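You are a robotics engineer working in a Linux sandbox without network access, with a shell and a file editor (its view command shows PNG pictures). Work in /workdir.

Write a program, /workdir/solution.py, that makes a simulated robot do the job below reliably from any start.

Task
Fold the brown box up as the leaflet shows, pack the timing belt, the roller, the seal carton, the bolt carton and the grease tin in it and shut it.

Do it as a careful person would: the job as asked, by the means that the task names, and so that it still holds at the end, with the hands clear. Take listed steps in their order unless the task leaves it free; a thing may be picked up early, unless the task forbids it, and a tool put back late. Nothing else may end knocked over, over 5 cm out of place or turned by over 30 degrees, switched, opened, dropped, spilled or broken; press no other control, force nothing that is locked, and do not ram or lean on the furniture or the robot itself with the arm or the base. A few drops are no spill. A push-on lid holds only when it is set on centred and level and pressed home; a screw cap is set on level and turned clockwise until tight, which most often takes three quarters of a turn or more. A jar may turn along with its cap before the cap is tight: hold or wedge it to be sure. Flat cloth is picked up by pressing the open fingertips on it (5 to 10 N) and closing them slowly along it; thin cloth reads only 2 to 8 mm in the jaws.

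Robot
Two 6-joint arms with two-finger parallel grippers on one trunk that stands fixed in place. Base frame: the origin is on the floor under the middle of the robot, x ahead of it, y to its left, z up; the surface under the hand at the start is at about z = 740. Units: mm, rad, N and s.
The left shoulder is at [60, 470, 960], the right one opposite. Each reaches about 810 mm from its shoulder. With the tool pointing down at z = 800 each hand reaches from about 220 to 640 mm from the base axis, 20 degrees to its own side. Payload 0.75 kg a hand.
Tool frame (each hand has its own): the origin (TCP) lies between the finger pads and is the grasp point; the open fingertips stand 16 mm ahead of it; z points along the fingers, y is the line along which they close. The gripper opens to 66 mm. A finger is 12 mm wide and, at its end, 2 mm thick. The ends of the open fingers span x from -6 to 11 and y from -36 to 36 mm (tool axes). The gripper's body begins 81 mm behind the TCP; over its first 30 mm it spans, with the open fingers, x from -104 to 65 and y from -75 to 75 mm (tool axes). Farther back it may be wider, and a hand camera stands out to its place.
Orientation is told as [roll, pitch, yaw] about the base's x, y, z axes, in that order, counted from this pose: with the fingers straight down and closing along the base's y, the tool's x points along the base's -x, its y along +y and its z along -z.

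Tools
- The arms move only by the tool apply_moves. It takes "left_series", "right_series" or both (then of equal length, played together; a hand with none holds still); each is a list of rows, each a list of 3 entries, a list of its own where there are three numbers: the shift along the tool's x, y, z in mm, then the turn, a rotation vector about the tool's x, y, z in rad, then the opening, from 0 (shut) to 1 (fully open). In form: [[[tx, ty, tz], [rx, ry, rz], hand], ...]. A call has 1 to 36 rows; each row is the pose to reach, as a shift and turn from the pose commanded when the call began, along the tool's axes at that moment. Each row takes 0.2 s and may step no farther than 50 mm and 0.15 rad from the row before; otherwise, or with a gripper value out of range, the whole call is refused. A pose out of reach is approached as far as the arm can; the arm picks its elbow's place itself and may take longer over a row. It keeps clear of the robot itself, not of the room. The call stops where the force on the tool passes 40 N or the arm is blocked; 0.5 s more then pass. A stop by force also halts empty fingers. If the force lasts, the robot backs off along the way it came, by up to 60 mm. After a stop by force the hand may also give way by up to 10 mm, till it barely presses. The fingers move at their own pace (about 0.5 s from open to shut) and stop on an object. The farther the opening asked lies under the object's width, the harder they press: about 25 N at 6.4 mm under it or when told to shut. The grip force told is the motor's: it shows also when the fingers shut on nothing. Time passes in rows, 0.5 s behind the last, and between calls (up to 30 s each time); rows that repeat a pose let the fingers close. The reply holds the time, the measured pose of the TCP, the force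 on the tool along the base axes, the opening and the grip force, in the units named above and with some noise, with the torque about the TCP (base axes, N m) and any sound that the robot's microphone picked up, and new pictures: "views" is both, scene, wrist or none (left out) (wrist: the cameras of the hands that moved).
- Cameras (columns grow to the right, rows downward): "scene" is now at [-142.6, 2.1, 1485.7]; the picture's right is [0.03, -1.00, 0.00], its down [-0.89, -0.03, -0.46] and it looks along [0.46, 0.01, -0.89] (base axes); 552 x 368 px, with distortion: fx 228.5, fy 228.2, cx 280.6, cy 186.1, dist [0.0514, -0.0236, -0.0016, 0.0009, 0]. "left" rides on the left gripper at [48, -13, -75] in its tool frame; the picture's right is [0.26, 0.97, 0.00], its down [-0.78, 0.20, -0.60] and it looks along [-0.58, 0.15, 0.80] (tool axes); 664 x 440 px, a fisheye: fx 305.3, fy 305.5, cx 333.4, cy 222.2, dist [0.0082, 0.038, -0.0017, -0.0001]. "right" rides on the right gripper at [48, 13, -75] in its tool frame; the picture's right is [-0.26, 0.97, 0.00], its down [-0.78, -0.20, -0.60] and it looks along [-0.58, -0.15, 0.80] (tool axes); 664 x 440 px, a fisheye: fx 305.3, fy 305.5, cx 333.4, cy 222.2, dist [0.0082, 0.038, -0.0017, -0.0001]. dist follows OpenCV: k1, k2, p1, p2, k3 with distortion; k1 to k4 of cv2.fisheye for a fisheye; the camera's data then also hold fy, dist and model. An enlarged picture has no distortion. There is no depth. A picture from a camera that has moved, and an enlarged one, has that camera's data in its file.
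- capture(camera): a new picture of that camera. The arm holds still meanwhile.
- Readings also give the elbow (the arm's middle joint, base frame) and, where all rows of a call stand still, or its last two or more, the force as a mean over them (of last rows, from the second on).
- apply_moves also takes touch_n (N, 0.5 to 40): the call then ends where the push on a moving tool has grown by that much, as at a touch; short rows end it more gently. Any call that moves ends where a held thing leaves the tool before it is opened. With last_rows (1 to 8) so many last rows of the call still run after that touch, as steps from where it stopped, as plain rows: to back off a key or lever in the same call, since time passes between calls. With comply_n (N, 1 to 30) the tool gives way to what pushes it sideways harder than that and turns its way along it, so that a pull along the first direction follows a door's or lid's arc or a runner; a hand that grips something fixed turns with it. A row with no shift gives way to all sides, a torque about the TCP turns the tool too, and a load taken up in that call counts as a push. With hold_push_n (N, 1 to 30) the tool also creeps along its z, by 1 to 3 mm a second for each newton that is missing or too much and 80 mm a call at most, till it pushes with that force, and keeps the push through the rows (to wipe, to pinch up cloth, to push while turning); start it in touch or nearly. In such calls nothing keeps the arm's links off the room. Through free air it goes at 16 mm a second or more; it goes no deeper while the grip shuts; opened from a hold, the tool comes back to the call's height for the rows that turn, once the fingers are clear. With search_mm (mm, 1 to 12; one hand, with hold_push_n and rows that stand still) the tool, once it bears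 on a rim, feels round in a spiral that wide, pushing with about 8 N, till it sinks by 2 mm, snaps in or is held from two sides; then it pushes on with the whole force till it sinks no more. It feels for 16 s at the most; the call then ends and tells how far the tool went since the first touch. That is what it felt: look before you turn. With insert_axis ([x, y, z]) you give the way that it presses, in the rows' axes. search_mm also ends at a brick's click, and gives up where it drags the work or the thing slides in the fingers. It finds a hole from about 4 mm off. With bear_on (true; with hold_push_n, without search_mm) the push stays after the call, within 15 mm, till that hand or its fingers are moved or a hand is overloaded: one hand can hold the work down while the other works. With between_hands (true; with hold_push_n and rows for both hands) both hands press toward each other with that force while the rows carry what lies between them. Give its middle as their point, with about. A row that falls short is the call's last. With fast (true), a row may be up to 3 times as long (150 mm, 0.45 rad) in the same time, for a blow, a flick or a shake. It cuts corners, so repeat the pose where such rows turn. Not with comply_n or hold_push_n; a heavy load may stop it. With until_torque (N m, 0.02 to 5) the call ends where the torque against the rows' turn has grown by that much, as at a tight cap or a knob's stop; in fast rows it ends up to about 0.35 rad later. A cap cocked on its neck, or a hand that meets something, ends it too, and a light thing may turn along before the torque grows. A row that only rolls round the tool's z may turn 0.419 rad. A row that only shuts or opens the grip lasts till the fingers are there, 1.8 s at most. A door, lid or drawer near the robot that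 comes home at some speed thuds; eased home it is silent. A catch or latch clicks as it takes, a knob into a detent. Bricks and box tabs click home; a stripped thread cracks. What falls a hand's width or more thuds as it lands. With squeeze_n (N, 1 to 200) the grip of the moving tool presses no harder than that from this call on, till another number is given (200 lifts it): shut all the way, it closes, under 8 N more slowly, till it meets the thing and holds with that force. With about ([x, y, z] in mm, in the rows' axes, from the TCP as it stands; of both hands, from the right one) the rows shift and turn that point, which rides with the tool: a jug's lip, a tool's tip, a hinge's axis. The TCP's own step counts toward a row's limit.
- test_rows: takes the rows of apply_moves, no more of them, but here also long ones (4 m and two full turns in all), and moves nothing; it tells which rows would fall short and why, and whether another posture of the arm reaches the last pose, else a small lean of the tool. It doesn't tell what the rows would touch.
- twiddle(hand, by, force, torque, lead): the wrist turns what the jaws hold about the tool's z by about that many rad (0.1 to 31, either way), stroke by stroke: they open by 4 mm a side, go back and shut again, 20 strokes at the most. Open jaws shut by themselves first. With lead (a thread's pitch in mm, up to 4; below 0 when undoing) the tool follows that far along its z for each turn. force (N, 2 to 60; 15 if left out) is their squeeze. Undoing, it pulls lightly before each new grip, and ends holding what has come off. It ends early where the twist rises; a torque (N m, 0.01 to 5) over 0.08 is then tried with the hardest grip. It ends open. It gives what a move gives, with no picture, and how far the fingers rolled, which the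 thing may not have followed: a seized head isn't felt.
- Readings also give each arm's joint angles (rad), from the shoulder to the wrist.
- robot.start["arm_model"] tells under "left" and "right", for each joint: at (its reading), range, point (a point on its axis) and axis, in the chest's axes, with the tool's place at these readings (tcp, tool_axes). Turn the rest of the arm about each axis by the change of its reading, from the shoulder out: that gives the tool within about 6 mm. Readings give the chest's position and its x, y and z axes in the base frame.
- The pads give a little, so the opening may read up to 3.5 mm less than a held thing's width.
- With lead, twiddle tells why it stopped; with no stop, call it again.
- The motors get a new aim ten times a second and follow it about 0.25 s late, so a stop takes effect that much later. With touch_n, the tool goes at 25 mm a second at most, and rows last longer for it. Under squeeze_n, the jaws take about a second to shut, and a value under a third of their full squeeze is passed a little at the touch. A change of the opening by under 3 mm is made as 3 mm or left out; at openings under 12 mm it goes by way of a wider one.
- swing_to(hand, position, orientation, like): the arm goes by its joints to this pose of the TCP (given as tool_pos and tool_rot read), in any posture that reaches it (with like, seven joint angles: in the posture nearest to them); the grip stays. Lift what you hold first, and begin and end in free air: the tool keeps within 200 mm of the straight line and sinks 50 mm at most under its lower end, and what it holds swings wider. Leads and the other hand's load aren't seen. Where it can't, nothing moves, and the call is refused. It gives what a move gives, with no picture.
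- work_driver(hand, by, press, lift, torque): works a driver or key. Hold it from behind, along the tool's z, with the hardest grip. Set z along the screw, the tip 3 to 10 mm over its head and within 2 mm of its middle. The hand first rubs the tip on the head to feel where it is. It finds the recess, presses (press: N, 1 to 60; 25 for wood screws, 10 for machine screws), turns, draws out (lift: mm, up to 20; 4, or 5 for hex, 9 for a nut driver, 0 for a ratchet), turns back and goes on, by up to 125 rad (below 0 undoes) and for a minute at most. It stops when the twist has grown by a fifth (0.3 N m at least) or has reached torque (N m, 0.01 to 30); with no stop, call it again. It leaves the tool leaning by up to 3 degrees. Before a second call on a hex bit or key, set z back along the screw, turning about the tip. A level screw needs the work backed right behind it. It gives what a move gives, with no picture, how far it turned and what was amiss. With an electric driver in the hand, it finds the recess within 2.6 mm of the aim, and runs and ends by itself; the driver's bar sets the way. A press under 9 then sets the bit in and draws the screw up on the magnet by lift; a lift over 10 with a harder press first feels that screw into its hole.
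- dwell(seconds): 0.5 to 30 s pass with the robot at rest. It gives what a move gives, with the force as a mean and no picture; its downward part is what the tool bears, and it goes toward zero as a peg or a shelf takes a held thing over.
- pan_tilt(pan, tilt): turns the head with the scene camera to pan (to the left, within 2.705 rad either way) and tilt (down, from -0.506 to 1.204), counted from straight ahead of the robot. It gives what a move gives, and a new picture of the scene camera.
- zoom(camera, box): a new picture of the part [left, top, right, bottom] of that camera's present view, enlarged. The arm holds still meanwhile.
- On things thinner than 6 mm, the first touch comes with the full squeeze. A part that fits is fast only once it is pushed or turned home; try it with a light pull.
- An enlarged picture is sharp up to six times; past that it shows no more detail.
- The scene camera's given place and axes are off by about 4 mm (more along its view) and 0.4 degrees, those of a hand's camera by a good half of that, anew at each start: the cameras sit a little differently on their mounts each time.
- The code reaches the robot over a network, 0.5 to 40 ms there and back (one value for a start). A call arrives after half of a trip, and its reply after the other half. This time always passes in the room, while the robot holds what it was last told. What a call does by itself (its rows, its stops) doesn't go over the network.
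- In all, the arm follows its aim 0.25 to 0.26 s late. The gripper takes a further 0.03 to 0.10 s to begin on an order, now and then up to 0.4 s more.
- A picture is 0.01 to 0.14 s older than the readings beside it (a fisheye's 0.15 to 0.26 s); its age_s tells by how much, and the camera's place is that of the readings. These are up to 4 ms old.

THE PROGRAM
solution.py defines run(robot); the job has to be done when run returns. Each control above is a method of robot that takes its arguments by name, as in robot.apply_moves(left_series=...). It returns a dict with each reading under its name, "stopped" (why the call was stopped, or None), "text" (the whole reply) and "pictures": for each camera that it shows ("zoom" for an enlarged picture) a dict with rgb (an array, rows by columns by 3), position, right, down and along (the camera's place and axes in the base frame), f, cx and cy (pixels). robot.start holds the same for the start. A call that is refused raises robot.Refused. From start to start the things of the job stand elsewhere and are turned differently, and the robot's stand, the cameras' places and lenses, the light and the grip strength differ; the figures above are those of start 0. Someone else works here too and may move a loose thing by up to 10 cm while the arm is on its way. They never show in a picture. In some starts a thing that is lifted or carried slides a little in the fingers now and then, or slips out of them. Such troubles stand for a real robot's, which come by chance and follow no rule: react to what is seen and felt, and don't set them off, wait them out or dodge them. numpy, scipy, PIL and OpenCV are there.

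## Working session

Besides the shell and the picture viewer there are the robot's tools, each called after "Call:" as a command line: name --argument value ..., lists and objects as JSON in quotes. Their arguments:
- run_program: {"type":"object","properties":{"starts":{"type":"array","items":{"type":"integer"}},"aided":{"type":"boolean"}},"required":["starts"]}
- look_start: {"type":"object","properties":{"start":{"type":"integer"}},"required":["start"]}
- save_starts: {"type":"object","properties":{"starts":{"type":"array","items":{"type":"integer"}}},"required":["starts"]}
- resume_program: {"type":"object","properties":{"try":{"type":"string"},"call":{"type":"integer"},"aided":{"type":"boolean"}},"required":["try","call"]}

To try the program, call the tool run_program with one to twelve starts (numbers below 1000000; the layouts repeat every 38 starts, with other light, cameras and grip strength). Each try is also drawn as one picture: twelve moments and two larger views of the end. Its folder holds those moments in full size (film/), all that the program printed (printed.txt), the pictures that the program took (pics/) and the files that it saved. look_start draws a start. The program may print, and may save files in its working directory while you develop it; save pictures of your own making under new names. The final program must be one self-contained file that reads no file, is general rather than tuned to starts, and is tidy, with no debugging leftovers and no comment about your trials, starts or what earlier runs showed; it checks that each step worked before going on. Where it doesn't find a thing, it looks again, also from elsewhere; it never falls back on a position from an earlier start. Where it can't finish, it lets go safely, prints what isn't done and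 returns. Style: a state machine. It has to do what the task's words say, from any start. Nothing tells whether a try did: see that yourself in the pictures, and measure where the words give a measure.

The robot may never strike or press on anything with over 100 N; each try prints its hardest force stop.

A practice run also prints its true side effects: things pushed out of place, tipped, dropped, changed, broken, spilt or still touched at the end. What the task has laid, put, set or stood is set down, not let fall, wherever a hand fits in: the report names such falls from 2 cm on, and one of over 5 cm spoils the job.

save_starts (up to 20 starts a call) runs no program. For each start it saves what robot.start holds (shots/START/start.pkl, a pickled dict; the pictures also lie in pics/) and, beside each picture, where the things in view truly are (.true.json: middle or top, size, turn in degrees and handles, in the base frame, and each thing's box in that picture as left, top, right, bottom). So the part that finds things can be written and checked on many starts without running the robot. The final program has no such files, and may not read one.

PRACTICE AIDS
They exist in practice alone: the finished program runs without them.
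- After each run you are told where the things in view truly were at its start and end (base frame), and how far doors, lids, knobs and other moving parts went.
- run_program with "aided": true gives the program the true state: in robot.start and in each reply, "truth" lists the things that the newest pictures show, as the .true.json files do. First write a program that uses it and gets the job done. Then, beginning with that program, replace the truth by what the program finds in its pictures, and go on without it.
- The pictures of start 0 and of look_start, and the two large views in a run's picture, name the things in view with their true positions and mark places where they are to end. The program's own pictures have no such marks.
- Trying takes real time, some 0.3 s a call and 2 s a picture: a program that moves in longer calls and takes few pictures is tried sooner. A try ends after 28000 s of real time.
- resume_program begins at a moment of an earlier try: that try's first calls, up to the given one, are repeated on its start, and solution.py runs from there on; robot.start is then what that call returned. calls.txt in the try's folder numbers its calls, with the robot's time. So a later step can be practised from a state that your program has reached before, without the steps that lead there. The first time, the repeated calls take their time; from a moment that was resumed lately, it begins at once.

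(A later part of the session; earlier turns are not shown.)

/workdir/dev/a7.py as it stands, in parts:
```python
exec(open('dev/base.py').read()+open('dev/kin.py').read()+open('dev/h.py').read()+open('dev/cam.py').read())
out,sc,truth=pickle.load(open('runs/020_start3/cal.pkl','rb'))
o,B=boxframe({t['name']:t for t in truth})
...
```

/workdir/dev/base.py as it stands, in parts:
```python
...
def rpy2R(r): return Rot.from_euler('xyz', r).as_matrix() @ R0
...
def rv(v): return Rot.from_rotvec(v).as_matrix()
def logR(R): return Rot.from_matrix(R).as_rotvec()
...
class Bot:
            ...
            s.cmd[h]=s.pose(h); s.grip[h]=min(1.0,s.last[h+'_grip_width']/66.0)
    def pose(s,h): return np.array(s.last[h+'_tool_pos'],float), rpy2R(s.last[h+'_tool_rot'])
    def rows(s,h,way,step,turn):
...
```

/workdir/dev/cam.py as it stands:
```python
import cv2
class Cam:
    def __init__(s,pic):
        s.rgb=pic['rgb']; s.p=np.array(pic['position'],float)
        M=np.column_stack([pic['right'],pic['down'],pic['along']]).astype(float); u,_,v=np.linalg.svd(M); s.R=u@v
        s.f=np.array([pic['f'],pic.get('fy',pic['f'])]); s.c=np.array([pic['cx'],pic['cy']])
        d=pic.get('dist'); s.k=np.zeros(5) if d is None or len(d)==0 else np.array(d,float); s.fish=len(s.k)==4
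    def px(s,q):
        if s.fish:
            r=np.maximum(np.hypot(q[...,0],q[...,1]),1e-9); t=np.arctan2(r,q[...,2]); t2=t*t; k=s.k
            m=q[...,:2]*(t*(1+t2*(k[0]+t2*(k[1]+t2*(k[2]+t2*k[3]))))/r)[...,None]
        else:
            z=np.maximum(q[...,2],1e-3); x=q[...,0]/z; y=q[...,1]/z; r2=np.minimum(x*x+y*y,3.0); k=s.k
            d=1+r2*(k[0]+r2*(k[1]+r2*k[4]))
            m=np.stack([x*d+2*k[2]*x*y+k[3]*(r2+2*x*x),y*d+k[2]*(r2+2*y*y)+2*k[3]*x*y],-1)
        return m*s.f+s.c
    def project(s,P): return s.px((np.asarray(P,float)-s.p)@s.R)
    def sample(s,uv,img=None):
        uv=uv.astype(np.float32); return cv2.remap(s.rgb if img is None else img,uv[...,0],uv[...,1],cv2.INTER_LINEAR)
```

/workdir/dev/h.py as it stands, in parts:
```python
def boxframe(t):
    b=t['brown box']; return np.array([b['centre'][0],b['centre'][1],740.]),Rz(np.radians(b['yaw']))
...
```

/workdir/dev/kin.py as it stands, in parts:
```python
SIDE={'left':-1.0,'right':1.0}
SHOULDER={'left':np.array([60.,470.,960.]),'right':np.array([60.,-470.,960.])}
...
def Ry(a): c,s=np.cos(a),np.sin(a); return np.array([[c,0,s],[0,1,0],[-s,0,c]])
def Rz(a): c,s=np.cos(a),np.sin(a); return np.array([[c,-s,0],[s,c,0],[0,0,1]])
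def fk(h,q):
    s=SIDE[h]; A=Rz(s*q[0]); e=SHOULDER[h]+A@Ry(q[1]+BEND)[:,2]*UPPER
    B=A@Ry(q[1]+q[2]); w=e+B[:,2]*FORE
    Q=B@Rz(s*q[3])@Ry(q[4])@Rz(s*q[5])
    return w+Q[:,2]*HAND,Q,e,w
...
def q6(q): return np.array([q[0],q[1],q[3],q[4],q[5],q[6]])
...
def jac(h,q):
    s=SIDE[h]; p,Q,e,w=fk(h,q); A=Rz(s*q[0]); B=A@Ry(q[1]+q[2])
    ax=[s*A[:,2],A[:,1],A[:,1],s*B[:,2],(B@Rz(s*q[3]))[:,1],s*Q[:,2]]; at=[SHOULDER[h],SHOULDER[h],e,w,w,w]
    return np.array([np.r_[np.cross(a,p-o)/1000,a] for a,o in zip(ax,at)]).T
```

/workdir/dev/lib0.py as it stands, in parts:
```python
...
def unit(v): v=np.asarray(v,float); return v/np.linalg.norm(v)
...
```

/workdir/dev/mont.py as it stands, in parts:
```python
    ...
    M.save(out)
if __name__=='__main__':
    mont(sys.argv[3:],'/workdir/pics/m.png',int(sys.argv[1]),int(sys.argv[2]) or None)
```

View /workdir/pics/m.png

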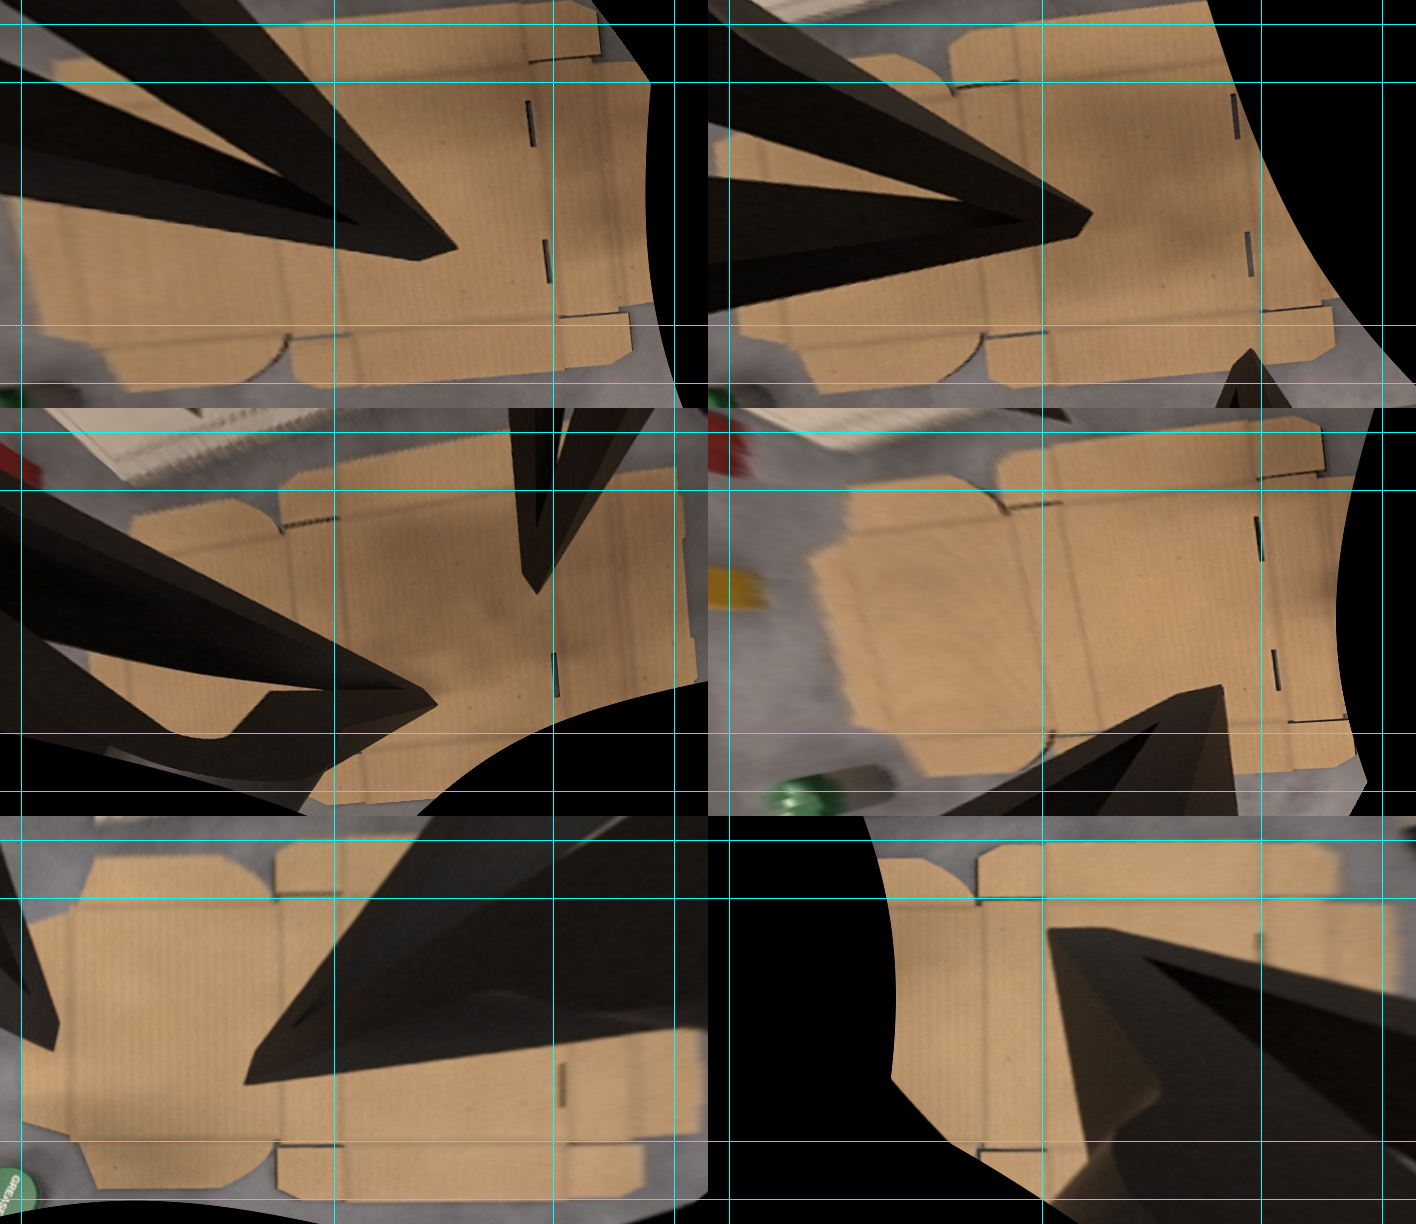

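```bash
cd /workdir; cat > dev/a8.py <<'EOF'
exec(open('dev/base.py').read()+open('dev/kin.py').read()+open('dev/h.py').read()+open('dev/cam.py').read())
import sys
from scipy.ndimage import gaussian_filter1d
def brown(rgb):
    f=cv2.GaussianBlur(rgb.astype(np.float32),(0,0),0.6)
    return np.dstack([f[...,0]-f[...,2],f.mean(-1),f[...,0]-f[...,1]])
half=[(0,-192),(40,-192),(41,-195),(76,-195),(77,-192),(99,-192),(99,-147),(101.5,-147),None,(103,-146),(139,-146),(148,-130),(148,-88),(149.5,-88),(149.5,88),(148,88),(148,126),(139,143),(103,143),None,(99,143),(112,150),(126,166),(137,190),(137,295),(99,308),(97,312),(90,313),(80,352),(0,352)]
def segs(half):
    S=[]
    for a,b in zip(half,half[1:]):
        if a and b: S+=[(a,b),((-b[0],b[1]),(-a[0],a[1]))]
    return np.array(S,float)
def samples(S,step=4):
    P=[];N=[];I=[]
    for i,(a,b) in enumerate(S):
        L=np.linalg.norm(b-a)
        if L<8: continue
        t=(b-a)/L; n=int((L-4)/step)+1
        for u in np.linspace(2.5,L-2.5,n): P.append(a+t*u); N.append([t[1],-t[0]]); I.append(i)
    return np.array(P),np.array(N),np.array(I)
def measure(c,F,P,N,w):
    P=np.c_[P,np.full(len(P),3.)]; N=np.c_[N,np.zeros(len(N))]
    P[:,2]=np.where(((c.p-P)*N).sum(1)>0,0,3)
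    T=np.cross([0,0,1],N); uv=c.project(P); t=c.project(P+T*.5)-uv; t/=np.linalg.norm(t,axis=1)[:,None]; n=np.c_[t[:,1],-t[:,0]]
    n*=np.sign(((c.project(P+N*.5)-uv)*n).sum(1))[:,None]
    s=np.arange(-w-4,w+4.01,.5); G=uv[:,None]+n[:,None]*s[None,:,None]
    pr=c.sample(G,F); ok=(G[...,0]>1).all(1)&(G[...,0]<F.shape[1]-2).all(1)&(G[...,1]>1).all(1)&(G[...,1]<F.shape[0]-2).all(1)
    g=-gaussian_filter1d(pr[...,0],1.5,axis=1,order=1); k=np.argmax(g[:,8:-8],1)+8; r=np.arange(len(k))
    d=(g[r,k-1]-g[r,k+1])/(2*(g[r,k-1]-2*g[r,k]+g[r,k+1])-1e-9)
    i,o=pr[r,k-6],pr[r,k+6]
    ok&=(i[:,0]/i[:,1]>.3)&(o[:,0]/(o[:,1]+1)<.2)&(o[:,1]>.42*i[:,1])&(i[:,1]>50)&(np.abs(d)<1)
    return P,n,uv+n*(s[k]+.5*np.clip(d,-1,1))[:,None],ok
def fit(c,F,P2,N2,ws=(25,25,16,10,6,4,3)):
    p0,Ra=c.p.copy(),c.R.copy(); x=np.zeros(6); piv=p0+Ra[:,2]*90
    def put(x): M=rv(x[3:]); c.R=M@Ra; c.p=piv+M@(p0-piv)+x[:3]
    for w in ws:
        P,n,m,ok=measure(c,F,P2,N2,w); P,n,m=P[ok],n[ok],m[ok]
        for it in range(3):
            def res(x): put(x); return ((c.project(P)-m)*n).sum(1)
            r=res(x); J=np.column_stack([(res(x+e)-r)/e.sum() for e in np.diag([.01]*3+[1e-4]*3)])
            wt=1/(1+(r/(w/3))**2)/(w/3)**2; pr=np.array([1/6.]*3+[1/.05]*3)**2
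            H=J.T@(J*wt[:,None])+np.diag(pr); x=x-np.linalg.solve(H,J.T@(wt*r)+pr*x)
        r=res(x)
    return len(r),np.median(np.abs(r)),np.sqrt(np.diag(np.linalg.inv(H)))
def load(run):
    out,sc,truth=pickle.load(open(f'runs/{run}/cal.pkl','rb')); o,B=boxframe({t['name']:t for t in truth}); L=[]
    for h,r,pic,cmd in out:
        c=Cam(pic); c.p=(c.p-o)@B; c.R=B.T@c.R; L.append((h,r,c,c.p.copy(),c.R.copy(),brown(c.rgb)))
    return o,B,L
if __name__=='__main__':
    P2,N2,I=samples(segs(half)); S=2.5
    Y,X=np.meshgrid(np.arange(370,-210,-1/S),np.arange(160,-160,-1/S)); G=np.stack([X,Y,3+0*X],-1)
    acc=np.zeros(G.shape); ws=np.zeros(X.shape)
    for run in ('020_start3','020_start5'):
        o,B,L=load(run)
        for h,r,c,p0,Ra,F in L:
            n,e,sd=fit(c,F,P2,N2)
            Q=B.T@rpy2R(r[h+'_tool_rot']); p=(np.array(r[h+'_tool_pos'])-o)@B; M=c.R@Ra.T
            print(h[0],n,'%.2f'%e,'tcp',c.p+M@(p-p0)-p,'rot(tool)',np.degrees(Q.T@logR(M)),'sd',sd[:3],np.degrees(sd[3:]))
            if n>80 and e<.6:
                uv=c.project(G); im=c.sample(uv).astype(float); d=G-c.p; D=np.linalg.norm(d,axis=-1)
                w=cv2.erode((im.mean(-1)>48).astype(np.uint8)|0,np.ones((3,3)))
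                w=cv2.erode(cv2.morphologyEx(w,cv2.MORPH_CLOSE,np.ones((21,21))),np.ones((21,21)))*(-d[...,2]/D**2*100)**6
                acc+=im*w[...,None]; ws+=w
    im=(acc/(ws[...,None]+1e-12)).astype(np.uint8); cv2.imwrite('pics/mosaic.png',im[...,::-1])
    for a,b in segs(half): cv2.line(im,(int((370-a[1])*S),int((160-a[0])*S)),(int((370-b[1])*S),int((160-b[0])*S)),(0,255,255),1)
    cv2.imwrite('pics/m.png',im[...,::-1])
EOF
python3 dev/a8.py
```

```text
r 180 0.20 tcp [-4.5  4.5  1.2] rot(tool) [ 0.8 -1.1  5.8] sd [0.6 0.4 0.2] [0.1 0.1 0.1]
r 121 0.28 tcp [10.  -0.3  1.2] rot(tool) [-0.2 -0.1  6.4] sd [1.1 0.4 0.6] [0.2 0.3 0.1]
r 185 0.14 tcp [2.5 5.1 2. ] rot(tool) [-1.3 -0.6  5.6] sd [0.3 0.7 0.4] [0.1 0.1 0.1]
r 134 0.27 tcp [6.5 2.  3.8] rot(tool) [-0.7  1.4  5.7] sd [0.7 1.2 0.3] [0.2 0.3 0.2]
r 264 0.19 tcp [-4.6  3.   5.5] rot(tool) [-0.3 -0.9  5.7] sd [0.5 0.3 0.2] [0.  0.1 0. ]
r 217 0.26 tcp [ 0.2 -0.1  2.9] rot(tool) [-0.8  0.5  5.8] sd [0.7 0.4 0.4] [0.1 0.1 0.1]
r 258 0.13 tcp [-3.  -2.2  0.2] rot(tool) [-1.1  1.2  5.6] sd [0.3 0.7 0.6] [0.1 0.1 0. ]
r 265 0.20 tcp [-8.   5.   4.5] rot(tool) [-0.8 -0.9  5.5] sd [0.5 0.2 0.5] [0.1 0.1 0. ]
r 339 0.19 tcp [-5.5  3.7  3.6] rot(tool) [-1.2 -0.3  5.6] sd [0.4 0.1 0.4] [0.  0.1 0. ]
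r 236 0.23 tcp [-9.9  0.9 -3.4] rot(tool) [-1.3  0.2  5.6] sd [0.4 0.4 0.5] [0.1 0.1 0. ]
r 103 0.29 tcp [12.4 -2.4  3.2] rot(tool) [ 0.1 -0.6  7. ] sd [2.2 2.2 1.1] [0.9 0.9 0.5]
r 155 0.14 tcp [ 3.6 -6.7 -0.9] rot(tool) [-2.8 -1.2  4.2] sd [0.7 1.1 0.4] [0.2 0.3 0.1]
r 123 0.27 tcp [10.7  2.6  8.9] rot(tool) [-0.2  2.   6.2] sd [1.6 1.1 1.8] [0.3 0.7 0.2]
r 108 0.25 tcp [4.3 0.7 4.9] rot(tool) [-0.1  0.2  5.9] sd [1.1 0.4 0.2] [0.2 0.4 0.2]
l 261 0.22 tcp [ 1.2 -1.4 -2.9] rot(tool) [-0.2  0.3  0.5] sd [0.2 0.4 0.5] [0.  0.1 0. ]
l 127 0.30 tcp [ 3.5 -1.9 -2.3] rot(tool) [-1.1 -0.3 -0.2] sd [1.1 0.4 0.3] [0.1 0.4 0.1]
l 58 0.21 tcp [ 5.8 -1.4 -5.7] rot(tool) [-1.3 -2.7  0.3] sd [1.5 0.5 1.6] [0.4 0.4 0.5]
l 105 0.08 tcp [ 1.7 -0.6 -1.5] rot(tool) [-1.   0.1  0.1] sd [1.9 5.1 0.6] [0.5 0.4 0.6]
l 104 0.21 tcp [ 4.8 -0.5 -2. ] rot(tool) [-0.4  0.2  0. ] sd [1.6 1.8 1.5] [0.3 0.7 0.4]
l 225 0.21 tcp [ 3.   0.2 -2.1] rot(tool) [-0.5 -0.8  0.9] sd [0.1 0.2 0.2] [0.  0.1 0. ]
l 134 0.24 tcp [ 6.6 -6.5 -8.2] rot(tool) [ 0.3 -0.5  0.2] sd [1.4 1.4 3. ] [0.3 0.5 0.2]
l 122 0.28 tcp [ 5.3 -6.2 -5.4] rot(tool) [-2.5  0.5 -1.4] sd [1.4 1.4 0.7] [0.4 0.4 0.5]
l 227 0.19 tcp [ 1.7  1.3 -2.7] rot(tool) [-0.1  0.4  0.4] sd [0.4 0.3 0.2] [0.  0.1 0. ]
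l 128 0.26 tcp [ 6.3 -3.3 -3.8] rot(tool) [ 0.7 -0.1  0.4] sd [0.9 0.3 1.9] [0.3 0.6 0.2]
l 273 0.23 tcp [ 2.7 -0.1 -3.7] rot(tool) [-0.5 -0.2  0.6] sd [0.2 0.2 0.3] [0.1 0.1 0. ]
l 194 0.20 tcp [ 1.3 -0.8 -3.3] rot(tool) [-0.8 -0.   0.2] sd [0.4 0.2 0.3] [0.  0.1 0.1]
l 144 0.25 tcp [ 3.7 -2.4 -2.5] rot(tool) [0.5 0.4 0.2] sd [0.6 0.2 0.3] [0.1 0.2 0.1]
l 176 0.22 tcp [ 3.5 -2.2 -1.2] rot(tool) [-0.3  0.1  0.7] sd [0.2 0.2 0.2] [0.  0.1 0.1]
r 126 0.16 tcp [ -3.1 -11.5   6.9] rot(tool) [-1.3 -0.6  7.5] sd [1.2 0.8 0.7] [0.1 0.2 0.2]
r 118 0.28 tcp [7.8 2.7 9.2] rot(tool) [0.5 1.1 8.1] sd [1.3 0.5 0.7] [0.2 0.4 0.2]
r 138 0.20 tcp [ -2.3 -10.9   1.5] rot(tool) [-1.3  1.4  6.3] sd [0.7 0.7 0.3] [0.1 0.1 0.1]
r 116 0.25 tcp [-0.9 -6.4  0.5] rot(tool) [1.9 3.3 6.8] sd [0.7 1.4 0.4] [0.3 0.2 0.3]
r 194 0.16 tcp [ 10.  -10.    1.6] rot(tool) [ 1.2 -1.2  7. ] sd [1.4 0.5 1.8] [0.2 0.2 0.2]
r 161 0.26 tcp [ 0.7 -7.3  5.3] rot(tool) [-0.7 -0.4  7.3] sd [1.3 0.5 0.9] [0.1 0.2 0.1]
r 136 0.69 tcp [-42.5 -11.6 -18.9] rot(tool) [4.3 0.1 4.1] sd [2.6 3.6 2. ] [0.2 0.3 0.5]
r 181 0.28 tcp [ 1.3 -2.5 10.4] rot(tool) [-0.2 -2.3  6.8] sd [0.5 0.3 0.6] [0.1 0.1 0.1]
r 249 0.23 tcp [-2.4 -2.9  9.9] rot(tool) [-1.1 -1.7  7. ] sd [0.4 0.2 0.5] [0.1 0.1 0. ]
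r 177 0.58 tcp [-11.3  -6.5   4.3] rot(tool) [-2.  -0.2  7.1] sd [0.6 0.4 0.6] [0.1 0.1 0.1]
r 97 0.27 tcp [ 9.4 -4.6  9.5] rot(tool) [-0.9  0.4  7.8] sd [2.5 2.7 1.4] [1.  1.  0.6]
r 167 0.13 tcp [0.1 1.9 8.2] rot(tool) [-1.2  2.1  6.9] sd [0.7 0.6 0.2] [0.1 0.2 0.1]
r 121 0.26 tcp [ 3.4  3.8 11.7] rot(tool) [0.4 3.5 7.4] sd [2.4 1.8 2.1] [0.5 0.9 0.4]
r 112 0.22 tcp [-0.1  1.7  8. ] rot(tool) [2.2 0.9 7.4] sd [1.2 0.5 0.2] [0.2 0.4 0.2]
l 215 0.51 tcp [ 3.6  9.7 -3.8] rot(tool) [-0.3  1.6  1.7] sd [0.4 0.5 0.5] [0.1 0.1 0.1]
l 100 0.36 tcp [ 5.9  1.6 -2.5] rot(tool) [-3.2  1.7 -0.2] sd [2.  2.2 0.7] [0.6 0.6 0.3]
l 52 0.22 tcp [10.1  5.4 -1.9] rot(tool) [-2.7 -2.6  0.8] sd [2.  0.5 2.2] [0.5 1.4 0.6]
l 120 0.11 tcp [ 5.4  5.3 -3.7] rot(tool) [-1.3  1.5  1.3] sd [2.3 1.9 1.1] [0.3 0.3 0.3]
l 104 0.27 tcp [ 8.   4.4 -1.9] rot(tool) [-1.9  1.8  0.4] sd [1.7 1.8 1.6] [0.4 0.7 0.4]
l 122 0.10 tcp [11.4  4.9  1.2] rot(tool) [-2.2 -0.5  0.7] sd [3.1 2.6 0.7] [0.2 0.4 0.6]
l 141 0.17 tcp [17.8 -9.9 -4. ] rot(tool) [-2.5 -1.5  0.9] sd [1.1 1.3 2.5] [0.3 0.4 0.1]
l 137 0.23 tcp [ 3.5  4.5 -2.3] rot(tool) [-2.7  1.1  0.5] sd [0.8 0.6 0.5] [0.1 0.4 0.2]
l 161 0.14 tcp [-0.7  4.4  1.6] rot(tool) [0.7 2.6 0.4] sd [0.9 0.5 0.5] [0.1 0.1 0.1]
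l 127 0.26 tcp [10.2  2.  -2.7] rot(tool) [0.9 1.4 0.4] sd [0.9 0.3 1.9] [0.3 0.6 0.2]
l 177 0.19 tcp [12.4  1.9  2.5] rot(tool) [-1.3  1.2  0.8] sd [2.  0.8 1. ] [0.2 0.1 0.3]
l 189 0.22 tcp [15.2  3.   1.6] rot(tool) [-1.9 -1.1  0.6] sd [0.8 0.6 0.4] [0.1 0.2 0.1]
l 146 0.18 tcp [ 8.7  3.2 -0.8] rot(tool) [-2.1  2.1  0.3] sd [0.5 0.7 1.1] [0.1 0.2 0.2]
l 163 0.18 tcp [ 1.5  4.4 -1.6] rot(tool) [-1.1  2.3  0.8] sd [0.4 0.3 0.3] [0.  0.1 0.1]/workdir/dev/a8.py:31: RuntimeWarning: invalid value encountered in divide
  ok&=(i[:,0]/i[:,1]>.3)&(o[:,0]/(o[:,1]+1)<.2)&(o[:,1]>.42*i[:,1])&(i[:,1]>50)&(np.abs(d)<1)
```

View /workdir/pics/m.png

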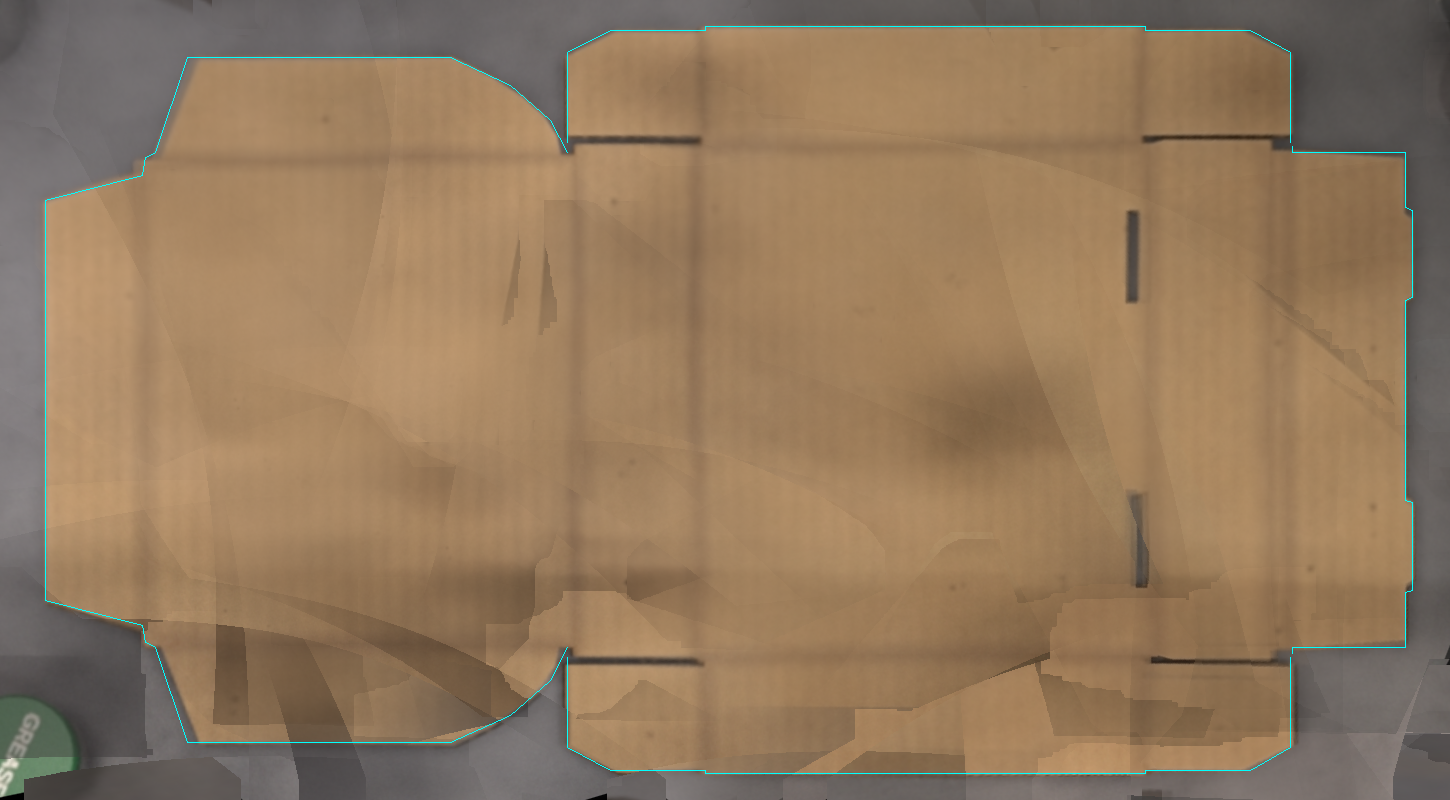

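```bash
cd /workdir; cat > dev/a9.py <<'EOF'
import json,glob,numpy as np
from scipy.optimize import least_squares
obs=[]
for s in range(26):
    for f in glob.glob(f'shots/{s}/pics/*.true.json'):
        for t in json.load(open(f))['things']:
            if not t['name'].startswith('brown box') or 'inside' in t['name']: continue
            for k in ('centre','pivot','handles'):
                if k in t: v=t[k][0] if k=='handles' else t[k]; obs.append((s,t['name'][10:]+':'+k,v[0],v[1],t.get('yaw')))
obs=list(set(obs)); names=sorted({o[1] for o in obs}-{':centre'})
x0=np.zeros(26*3+2*len(names))
for o in obs:
    if o[1]==':centre': x0[3*o[0]:3*o[0]+3]=o[2],o[3],np.radians(o[4])
def res(x):
    r=[]
    for s,n,a,b,yaw in obs:
        p=x[3*s:3*s+3]; q=np.zeros(2) if n==':centre' else x[78+2*names.index(n):][:2]; c,sn=np.cos(p[2]),np.sin(p[2])
        r+=[p[0]+c*q[0]-sn*q[1]-a,p[1]+sn*q[0]+c*q[1]-b]
        if yaw is not None: r.append(np.degrees(p[2])-yaw)
    return r
x=least_squares(res,x0).x
for i,n in enumerate(names): print(n,x[78+2*i:][:2].round(1),sum(o[1]==n for o in obs))
P=x[:78].reshape(-1,3); np.save('dev/poses.npy',P); print(P[3],np.degrees(P[3,2]),P[5],np.degrees(P[5,2]))
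EOF
python3 dev/a9.py
cat > dev/a10.py <<'EOF'
__name__='x'; exec(open('dev/a8.py').read())
np.seterr(all='ignore')
half=[(0,-192),(40,-192),None,(41,-195),(76,-195),None,(77,-192),(98,-192),(99,-147),None,(105,-146),(139,-146),(148,-130),(148,-88),None,(149.5,-88),(149.5,88),None,(148,88),(148,126),(139,143),(105,143),None,(100,144),(112,150),(126,166),(136,190),(136,292),(99,304),None,(89,314),(81,352),(0,352)]
S0=segs(half); data=[]
for run in ('020_start3','020_start5'):
    o,B,L=load(run)
    for h,r,c,p0,Ra,F in L:
        n,e,sd=fit(c,F,*samples(S0)[:2])
        if n>100 and e<.4: data.append((c,F))
K=len(S0)//2
for rep in range(3):
    P2,N2,I=samples(S0,3); H=np.zeros((6*len(data)+2*K,)*2); g=np.zeros(len(H)); o=6*len(data)
    a=S0[I,0]; b=S0[I,1]; u=((P2-a)*(b-a)).sum(1)/((b-a)**2).sum(1); u=np.where(I%2,1-u,u); RR=[]
    for j,(c,F) in enumerate(data):
        fit(c,F,P2,N2,(4,3))
        P,n,m,ok=measure(c,F,P2,N2,4); r=((c.project(P)-m)*n).sum(1); J=np.zeros((len(P),len(H)))
        for k,e in enumerate(np.eye(3)):
            J[:,6*j+k]=((c.project(P+e*.01)-m)*n).sum(1)/.01-r/.01
            J[:,6*j+3+k]=(((c.project(P+np.cross(e,P)*1e-4)-m)*n).sum(1)-r)/1e-4
        d=(((c.project(P+np.c_[N2,0*u]*.01)-m)*n).sum(1)-r)/.01; ar=np.arange(len(P))
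        J[ar,o+2*(I//2)]=d*(1-u); J[ar,o+2*(I//2)+1]=d*u
        w=ok/(1+(r/.6)**2); r=np.where(ok,r,0); J[~ok]=0; H+=J.T@(J*w[:,None]); g+=J.T@(w*r); RR+=list(np.abs(r[ok]))
    pr=np.r_[np.tile([1e-3]*3+[10]*3,len(data)),np.full(2*K,.05)]
    for k in range(K):
        a,b=S0[2*k]
        if abs(a[0]-149.5)<.3 or (abs(a[1]+146)<.3 and abs(b[1]+146)<.3): pr[o+2*k:o+2*k+2]=1e5
        if abs(a[0]-b[0])<.01 or abs(a[1]-b[1])<.01:
            H[o+2*k:o+2*k+2,o+2*k:o+2*k+2]+=1e4*np.array([[1,-1],[-1,1]])
    x=-np.linalg.solve(H+np.diag(pr),g)[o:].reshape(K,2)
    for k in range(K):
        a,b=S0[2*k]; t=unit(b-a); n=np.array([t[1],-t[0]]); S0[2*k]=a+n*x[k,0],b+n*x[k,1]; S0[2*k+1]=S0[2*k][::-1]*[-1,1]
    print(np.median(RR),len(data))
for k in range(K): print(S0[2*k].ravel())
S=6
Y,X=np.meshgrid(np.arange(360,-200,-1/S),np.arange(155,30,-1/S)); acc=np.zeros(X.shape+(3,)); ws=np.zeros(X.shape)
for c,F in data:
  for sg in (1,-1):
    G=np.stack([sg*X,Y,3+0*X],-1); im=c.sample(c.project(G)).astype(float); d=G-c.p; D=np.linalg.norm(d,axis=-1)
    w=cv2.erode(cv2.morphologyEx((im.mean(-1)>48).astype(np.uint8),cv2.MORPH_CLOSE,np.ones((45,45))),np.ones((45,45)))*(-d[...,2]/D**2*100)**5*(-d[...,2]/D)**6
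    acc+=im*w[...,None]; ws+=w
im=(acc/(ws[...,None]+1e-12)).astype(np.uint8)
for y in range(-200,360,10):
    for x in range(30,155,10): cv2.circle(im,(int((360-y)*S),int((155-x)*S)),2 if x%50==0 and y%50==0 else 1,(0,255,255),-1)
cv2.imwrite('pics/m.png',np.vstack([im[:,:1680],im[:,1680:3360]])[...,::-1])
EOF
python3 dev/a10.py
```

```text
back wall:centre [  0.  115.8] 21
back wall:pivot [ 0.  91.7] 21
front wall:centre [  -0.2 -115.8] 21
front wall:pivot [ -0.2 -91.6] 21
inner wall:centre [-1.000e-01 -1.702e+02] 15
inner wall:handles [  -0.3 -185.7] 15
inner wall:pivot [  -0.2 -146.4] 15
left back ear:centre [-125.5  115.4] 17
left back ear:handles [-115.6  135.8] 17
left back ear:pivot [-126.3   88.3] 17
left front ear:centre [-125.7 -117.3] 21
left front ear:handles [-116. -140.] 21
left front ear:pivot [-126.4  -88.1] 21
left lid wing:centre [-115.6  229.8] 19
left lid wing:handles [-128.8  240.5] 19
left lid wing:pivot [-97.  226.5] 19
left side:centre [-1.258e+02  1.000e-01] 18
left side:pivot [-1.015e+02  1.000e-01] 18
lid flap:centre [2.000e-01 3.323e+02] 16
lid flap:handles [2.000e-01 3.446e+02] 16
lid flap:pivot [2.000e-01 3.127e+02] 16
lid:centre [1.000e-01 2.262e+02] 24
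lid:pivot [1.000e-01 1.397e+02] 24
right back ear:centre [125.4 115. ] 9
right back ear:handles [121.4 135.7] 9
right back ear:pivot [126.2  88. ] 9
right front ear:centre [ 125.2 -117.6] 10
right front ear:handles [ 121.  -140.3] 10
right front ear:pivot [126.1 -88.3] 10
right lid wing:centre [116.  229.5] 15
right lid wing:handles [129.1 240.1] 15
right lid wing:pivot [ 97.1 226.3] 15
right side:centre [125.6  -0.2] 9
right side:pivot [101.4  -0.2] 9
wall top:centre [  -0.3 -143.2] 18
wall top:pivot [  -0.2 -139.7] 18
[ 4.70750219e+02 -4.55720965e+01 -8.29296883e-02] -4.751521134191986 [ 3.07734838e+02 -1.21981093e+02  1.63986160e-02] 0.9395714853274673
0.20068553090094346 49
0.08905123919249128 49
0.08246890828013825 49
[   0.  -190.5   40.  -190.5]
[  41.  -193.4   76.  -193.4]
[  77.  -190.5   98.  -190.5]
[  95.7 -191.9   98.5 -147. ]
[ 105. -146.  139. -146.]
[ 138.1 -145.5  146.3 -129.1]
[ 147.5 -130.   147.5  -88. ]
[149.5 -88.  149.5  88. ]
[147.6  88.  147.6 126. ]
[147.6 125.8 139.  143. ]
[139.  145.3 105.  145.3]
[ 98.  148.  110.5 153.1]
[109.6 152.1 123.8 167.9]
[123.3 167.2 136.  190. ]
[137. 190. 137. 292.]
[136.4 293.1 100.1 307.4]
[ 92.4 314.7  81.4 352.1]
[ 81.  354.8   0.  354.8]
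```

View /workdir/pics/m.png

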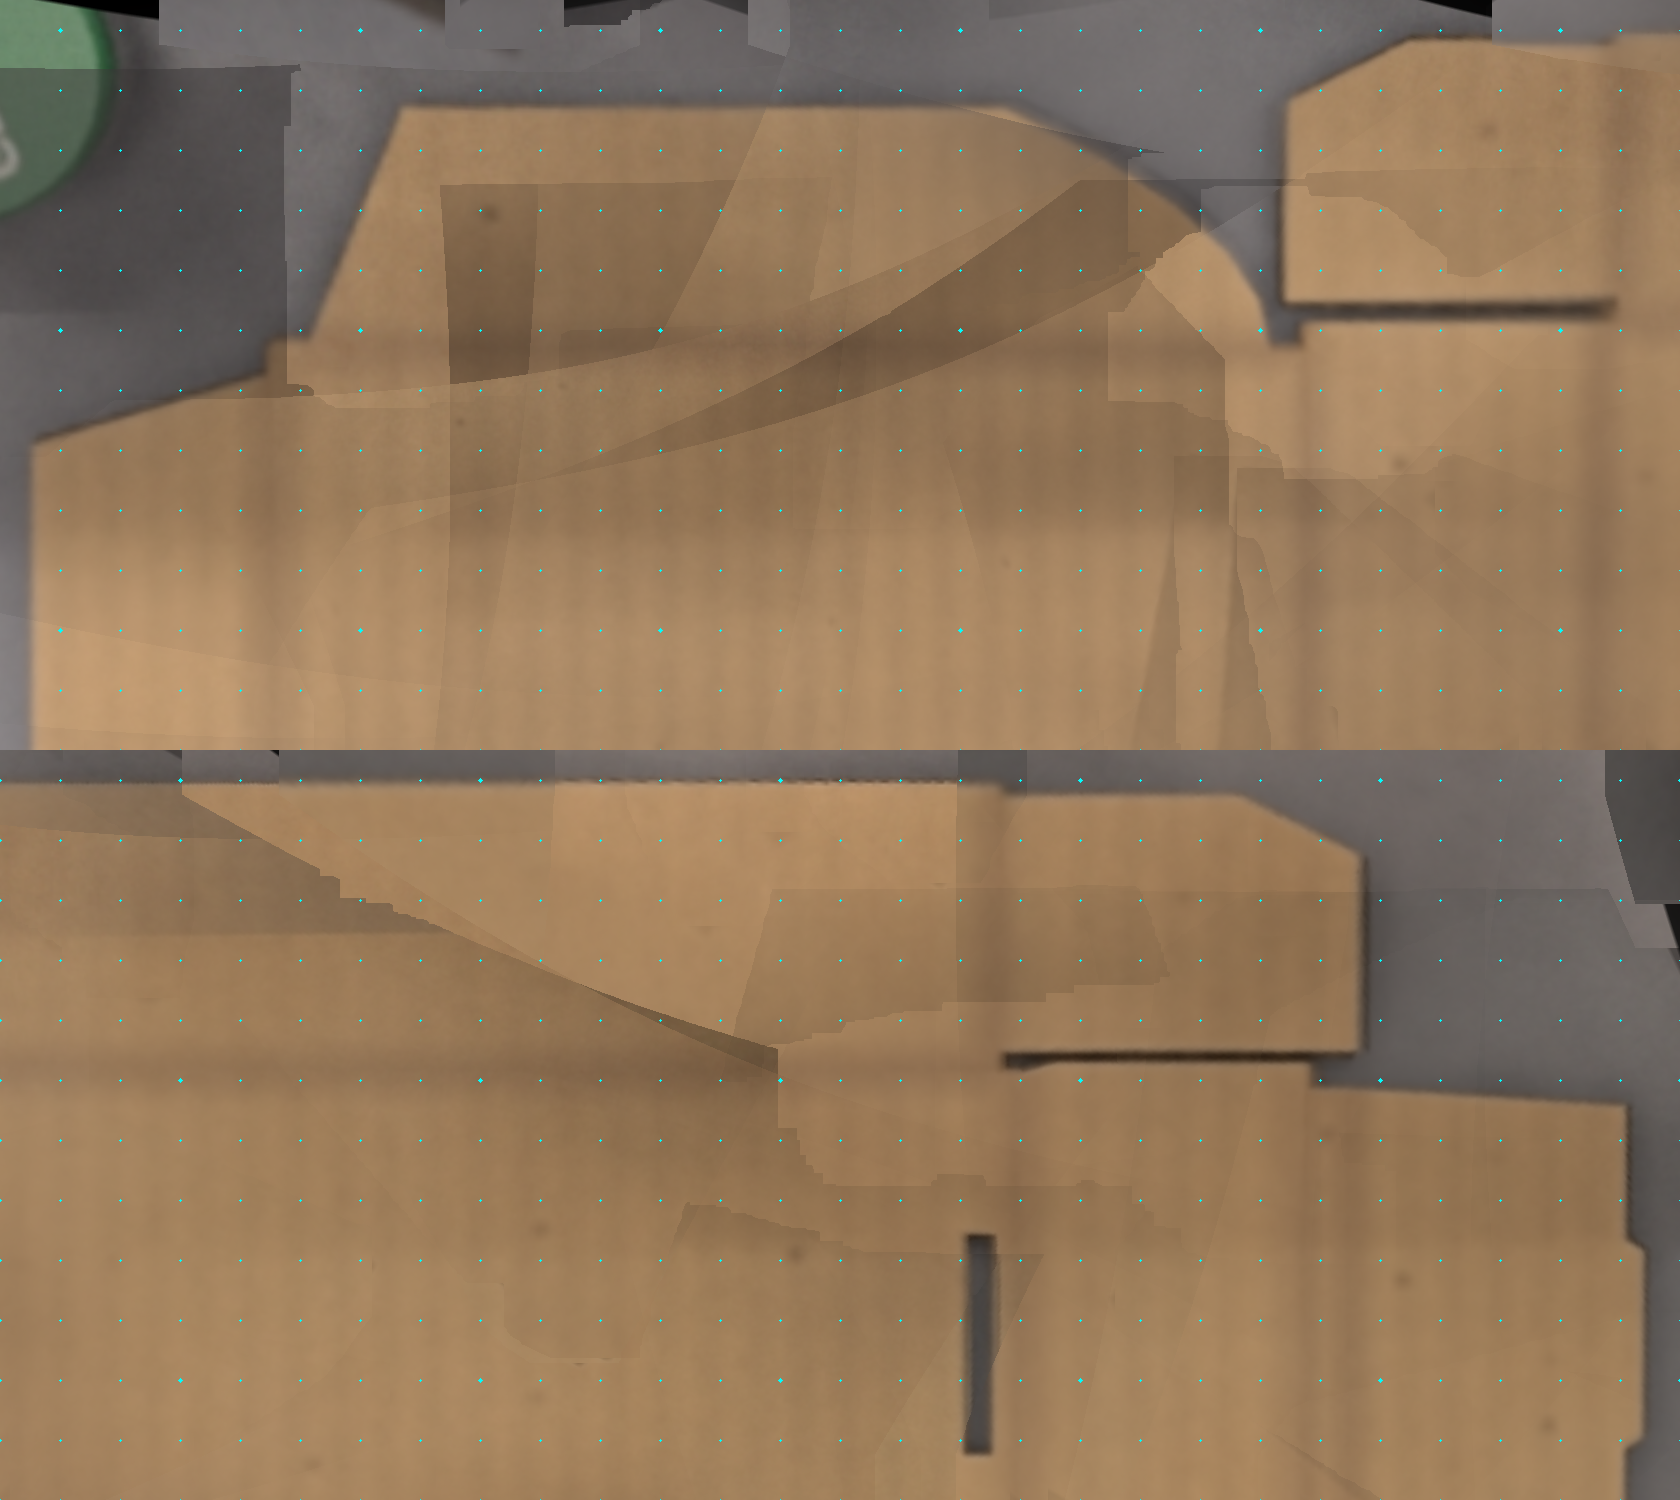

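```bash
cd /workdir; cat > dev/a11.py <<'EOF'
__name__='x'; exec(open('dev/a8.py').read())
from scipy.optimize import least_squares
np.seterr(all='ignore')
half=[(0,-192.3),(38.5,-192.3),None,(40.5,-195.3),(71.5,-195.3),None,(73.5,-192.3),(95.8,-192.3),(98.7,-148),None,(104.5,-148.2),(137.5,-148.2),(147.6,-128.2),(147.6,-88.2),None,(149.6,-88.2),(149.6,88.2),None,(147.6,88.2),(147.6,123.2),(138,143.2),(104.5,143.2),None,(113,153),(122,163),(130,175.5),(137,189),(137,290.5),(99,305.5),None,(93,312.7),(81,352.7),(0,352.7)]
P2,N2,I=samples(segs(half),3); poses=np.load('dev/poses.npy'); D={}
for run,st in (('020_start3',3),('020_start5',5)):
    o,B,L=load(run); o2=np.r_[poses[st,:2],740]; B2=Rz(poses[st,2])
    for h,r,c,p0,Ra,F in L:
        n,e,sd=fit(c,F,P2,N2)
        if n<100 or e>.3: continue
        P,nn,m,ok=measure(c,F,P2,N2,3); rr=((c.project(P)-m)*nn).sum(1); ok&=np.abs(rr)<1
        q=q6(r[h+'_joint angles']); p,Q=np.array(r[h+'_tool_pos']),rpy2R(r[h+'_tool_rot'])
        D.setdefault((st,h),[]).append(dict(q=q,p=p,Q=Q,cp=Q.T@(o+B@p0-p),cR=Q.T@B@Ra,c=c,P=o2+P[ok]@B2.T,n=nn[ok],m=m[ok],tp=o2+B2@c.p,tR=B2@c.R,e=e,sd=sd))
pickle.dump({k:[{a:b for a,b in d.items() if a!='c'}|{'cam':(d['c'].f,d['c'].c,d['c'].k)} for d in v] for k,v in D.items()},open('dev/cal_obs.pkl','wb'))
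EOF
python3 dev/a11.py
cat > dev/a12.py <<'EOF'
exec(open('dev/base.py').read()+open('dev/kin.py').read()+open('dev/cam.py').read())
from scipy.optimize import least_squares
np.set_printoptions(precision=2)
D=pickle.load(open('dev/cal_obs.pkl','rb'))
def grav(h,q):
    s=SIDE[h]; p,Q,e,w=fk(h,q); A=Rz(s*q[0]); B=A@Ry(q[1]+q[2]); S=SHOULDER[h]
    ax=[s*A[:,2],A[:,1],A[:,1],s*B[:,2],(B@Rz(s*q[3]))[:,1],s*Q[:,2]]; at=[S,S,e,w,w,w]
    M=[((S+e)/2,.8,1),((e+w)/2,.75,2),(w+Q@[-8,0,85],.85,5)]
    return np.array([sum(ax[j]@np.cross(c-at[j],[0,0,-9.81*m])/1000 for c,m,l in M if l>=j) for j in range(6)])
for (st,h),L in D.items():
  for mode in (0,1,2):
    def pose(d,x):
        t=grav(h,d['q']); dq=x[:6]+(x[12:18]*t if mode>0 else 0)+(x[18:24]*np.tanh(t/.03) if mode>1 else 0)
        J=jac(h,d['q'])@dq; Q=rv(J[3:])@d['Q']; p=d['p']+J[:3]*1000
        return p+Q@(d['cp']+x[6:9]),Q@rv(x[9:12])@d['cR']
    def res(x):
        r=[x[:6]/[.01,.01,.01,.03,.03,.1],x[6:9]/2,x[9:12]/.004,x[12:18]/[.01,.01,.01,.03,.03,.1],x[18:24]/.01]
        for d in L:
            c=Cam.__new__(Cam); c.f,c.c,c.k=d['cam']; c.fish=True; c.p,c.R=pose(d,x)
            r.append(((c.project(d['P'])-d['m'])*d['n']).sum(1)/5)
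        return np.concatenate(r)
    s=least_squares(res,np.zeros(24)); x=s.x
    print(st,h,mode,'rms px %.2f'%(5*np.sqrt(np.mean(s.fun[24:]**2))),'off deg',np.degrees(x[:6]),'cam',x[6:9],np.degrees(x[9:12]))
    if mode: print('      flex mrad/Nm',x[12:18]*1000,'play deg',np.degrees(x[18:]))
    E=[]
    for d in L:
        p,R=pose(d,x); tip=d['cR'].T@(np.array([0,0,16])-d['cp']); E.append(np.r_[d['tp']+d['tR']@tip-p-R@tip,np.degrees(d['Q'].T@logR(d['tR']@R.T))])
    print('      tip err rms',np.sqrt(np.mean(np.square(E),0)),'med fit',np.median([d['e'] for d in L]).round(2),len(L))
EOF
python3 dev/a12.py
```

```text
3 right 0 rms px 0.66 off deg [-0.35 -0.27  0.36  1.39 -1.01  4.17] cam [-4.95  0.41 -1.04] [ 0.02 -0.2   0.  ]
      tip err rms [1.25 1.31 0.84 0.42 0.27 0.2 ] med fit 0.08 14
3 right 1 rms px 0.55 off deg [-0.34 -0.71 -0.02  1.34 -1.04  4.24] cam [-5.3   0.36 -0.17] [-0.   -0.14 -0.  ]
      flex mrad/Nm [ 0.    0.54  2.96  5.05 -5.21 66.13] play deg [0. 0. 0. 0. 0. 0.]
      tip err rms [1.23 1.27 0.71 0.39 0.27 0.22] med fit 0.08 14
3 right 2 rms px 0.55 off deg [-0.34 -0.4   0.01  1.33 -1.05  4.25] cam [-5.35  0.3   0.01] [-0.01 -0.12 -0.  ]
      flex mrad/Nm [ 0.    0.67  2.97  2.21 -4.57 -2.24] play deg [ 0.   -0.4   0.01  0.04 -0.03  0.18]
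      tip err rms [1.22 1.24 0.69 0.38 0.27 0.23] med fit 0.08 14
3 left 0 rms px 0.47 off deg [ 0.14 -0.05  0.06 -0.75  0.16  0.4 ] cam [-1.93  0.25  2.88] [-0.11 -0.16 -0.  ]
      tip err rms [0.81 0.78 1.14 0.19 0.24 0.13] med fit 0.09 13
3 left 1 rms px 0.40 off deg [ 0.14  0.27  0.18 -0.77  0.13  0.4 ] cam [-1.71  0.19  1.6 ] [-0.11 -0.18 -0.  ]
      flex mrad/Nm [ -0.    -0.22  -1.34  -9.58  -3.29 -19.34] play deg [0. 0. 0. 0. 0. 0.]
      tip err rms [0.73 0.76 1.12 0.2  0.23 0.14] med fit 0.09 13
3 left 2 rms px 0.39 off deg [ 0.14  0.13  0.1  -0.78  0.15  0.4 ] cam [-1.8   0.2   1.58] [-0.11 -0.18 -0.  ]
      flex mrad/Nm [ 0.   -0.24 -1.18 -4.18 -2.14 -3.82] play deg [-0.    0.13  0.1  -0.05 -0.07 -0.09]
      tip err rms [0.73 0.76 1.09 0.2  0.24 0.14] med fit 0.09 13
5 right 0 rms px 0.73 off deg [-1.4  -0.34  0.35  3.44  0.13  3.  ] cam [ 3.26  1.3  -6.81] [ 0.01 -0.17  0.02]
      tip err rms [2.06 1.24 1.14 0.33 0.35 0.19] med fit 0.1 13
5 right 1 rms px 0.70 off deg [-1.41 -0.75  0.51  3.4   0.1   3.02] cam [ 3.07  1.35 -6.14] [-0.02 -0.12  0.02]
      flex mrad/Nm [-0.    0.7  -0.03  3.85 -0.72 22.86] play deg [0. 0. 0. 0. 0. 0.]
      tip err rms [2.18 1.12 1.15 0.32 0.35 0.19] med fit 0.1 13
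5 right 2 rms px 0.69 off deg [-1.4  -0.44  0.31  3.4   0.04  3.01] cam [ 2.98  1.19 -5.81] [-0.03 -0.11  0.02]
      flex mrad/Nm [ 0.    0.86 -0.35 -0.48 -8.23 -0.81] play deg [-0.   -0.44  0.31  0.04  0.09  0.1 ]
      tip err rms [2.24 1.06 1.11 0.31 0.36 0.19] med fit 0.1 13
5 left 0 rms px 0.67 off deg [-0.02  0.11 -0.56 -1.17  2.41 -0.02] cam [-3.87  1.94  2.71] [-0.07  0.21 -0.  ]
      tip err rms [2.1  1.12 1.85 0.26 0.51 0.13] med fit 0.08 12
5 left 1 rms px 0.53 off deg [-0.09  0.69 -0.34 -1.05  2.53 -0.17] cam [-2.84  1.61  1.22] [-0.08  0.03 -0.  ]
      flex mrad/Nm [ -0.    -0.43  -3.8   -0.53  20.31 -24.4 ] play deg [0. 0. 0. 0. 0. 0.]
      tip err rms [2.1  1.18 1.81 0.26 0.46 0.14] med fit 0.08 12
5 left 2 rms px 0.53 off deg [-0.1   0.39 -0.24 -1.05  2.55 -0.17] cam [-2.78  1.62  1.01] [-0.07  0.02 -0.01]
      flex mrad/Nm [ -0.    -0.57  -3.3    0.29  20.18 -36.42] play deg [-0.    0.39 -0.24 -0.02 -0.    0.03]
      tip err rms [2.09 1.22 1.79 0.26 0.46 0.14] med fit 0.08 12
```

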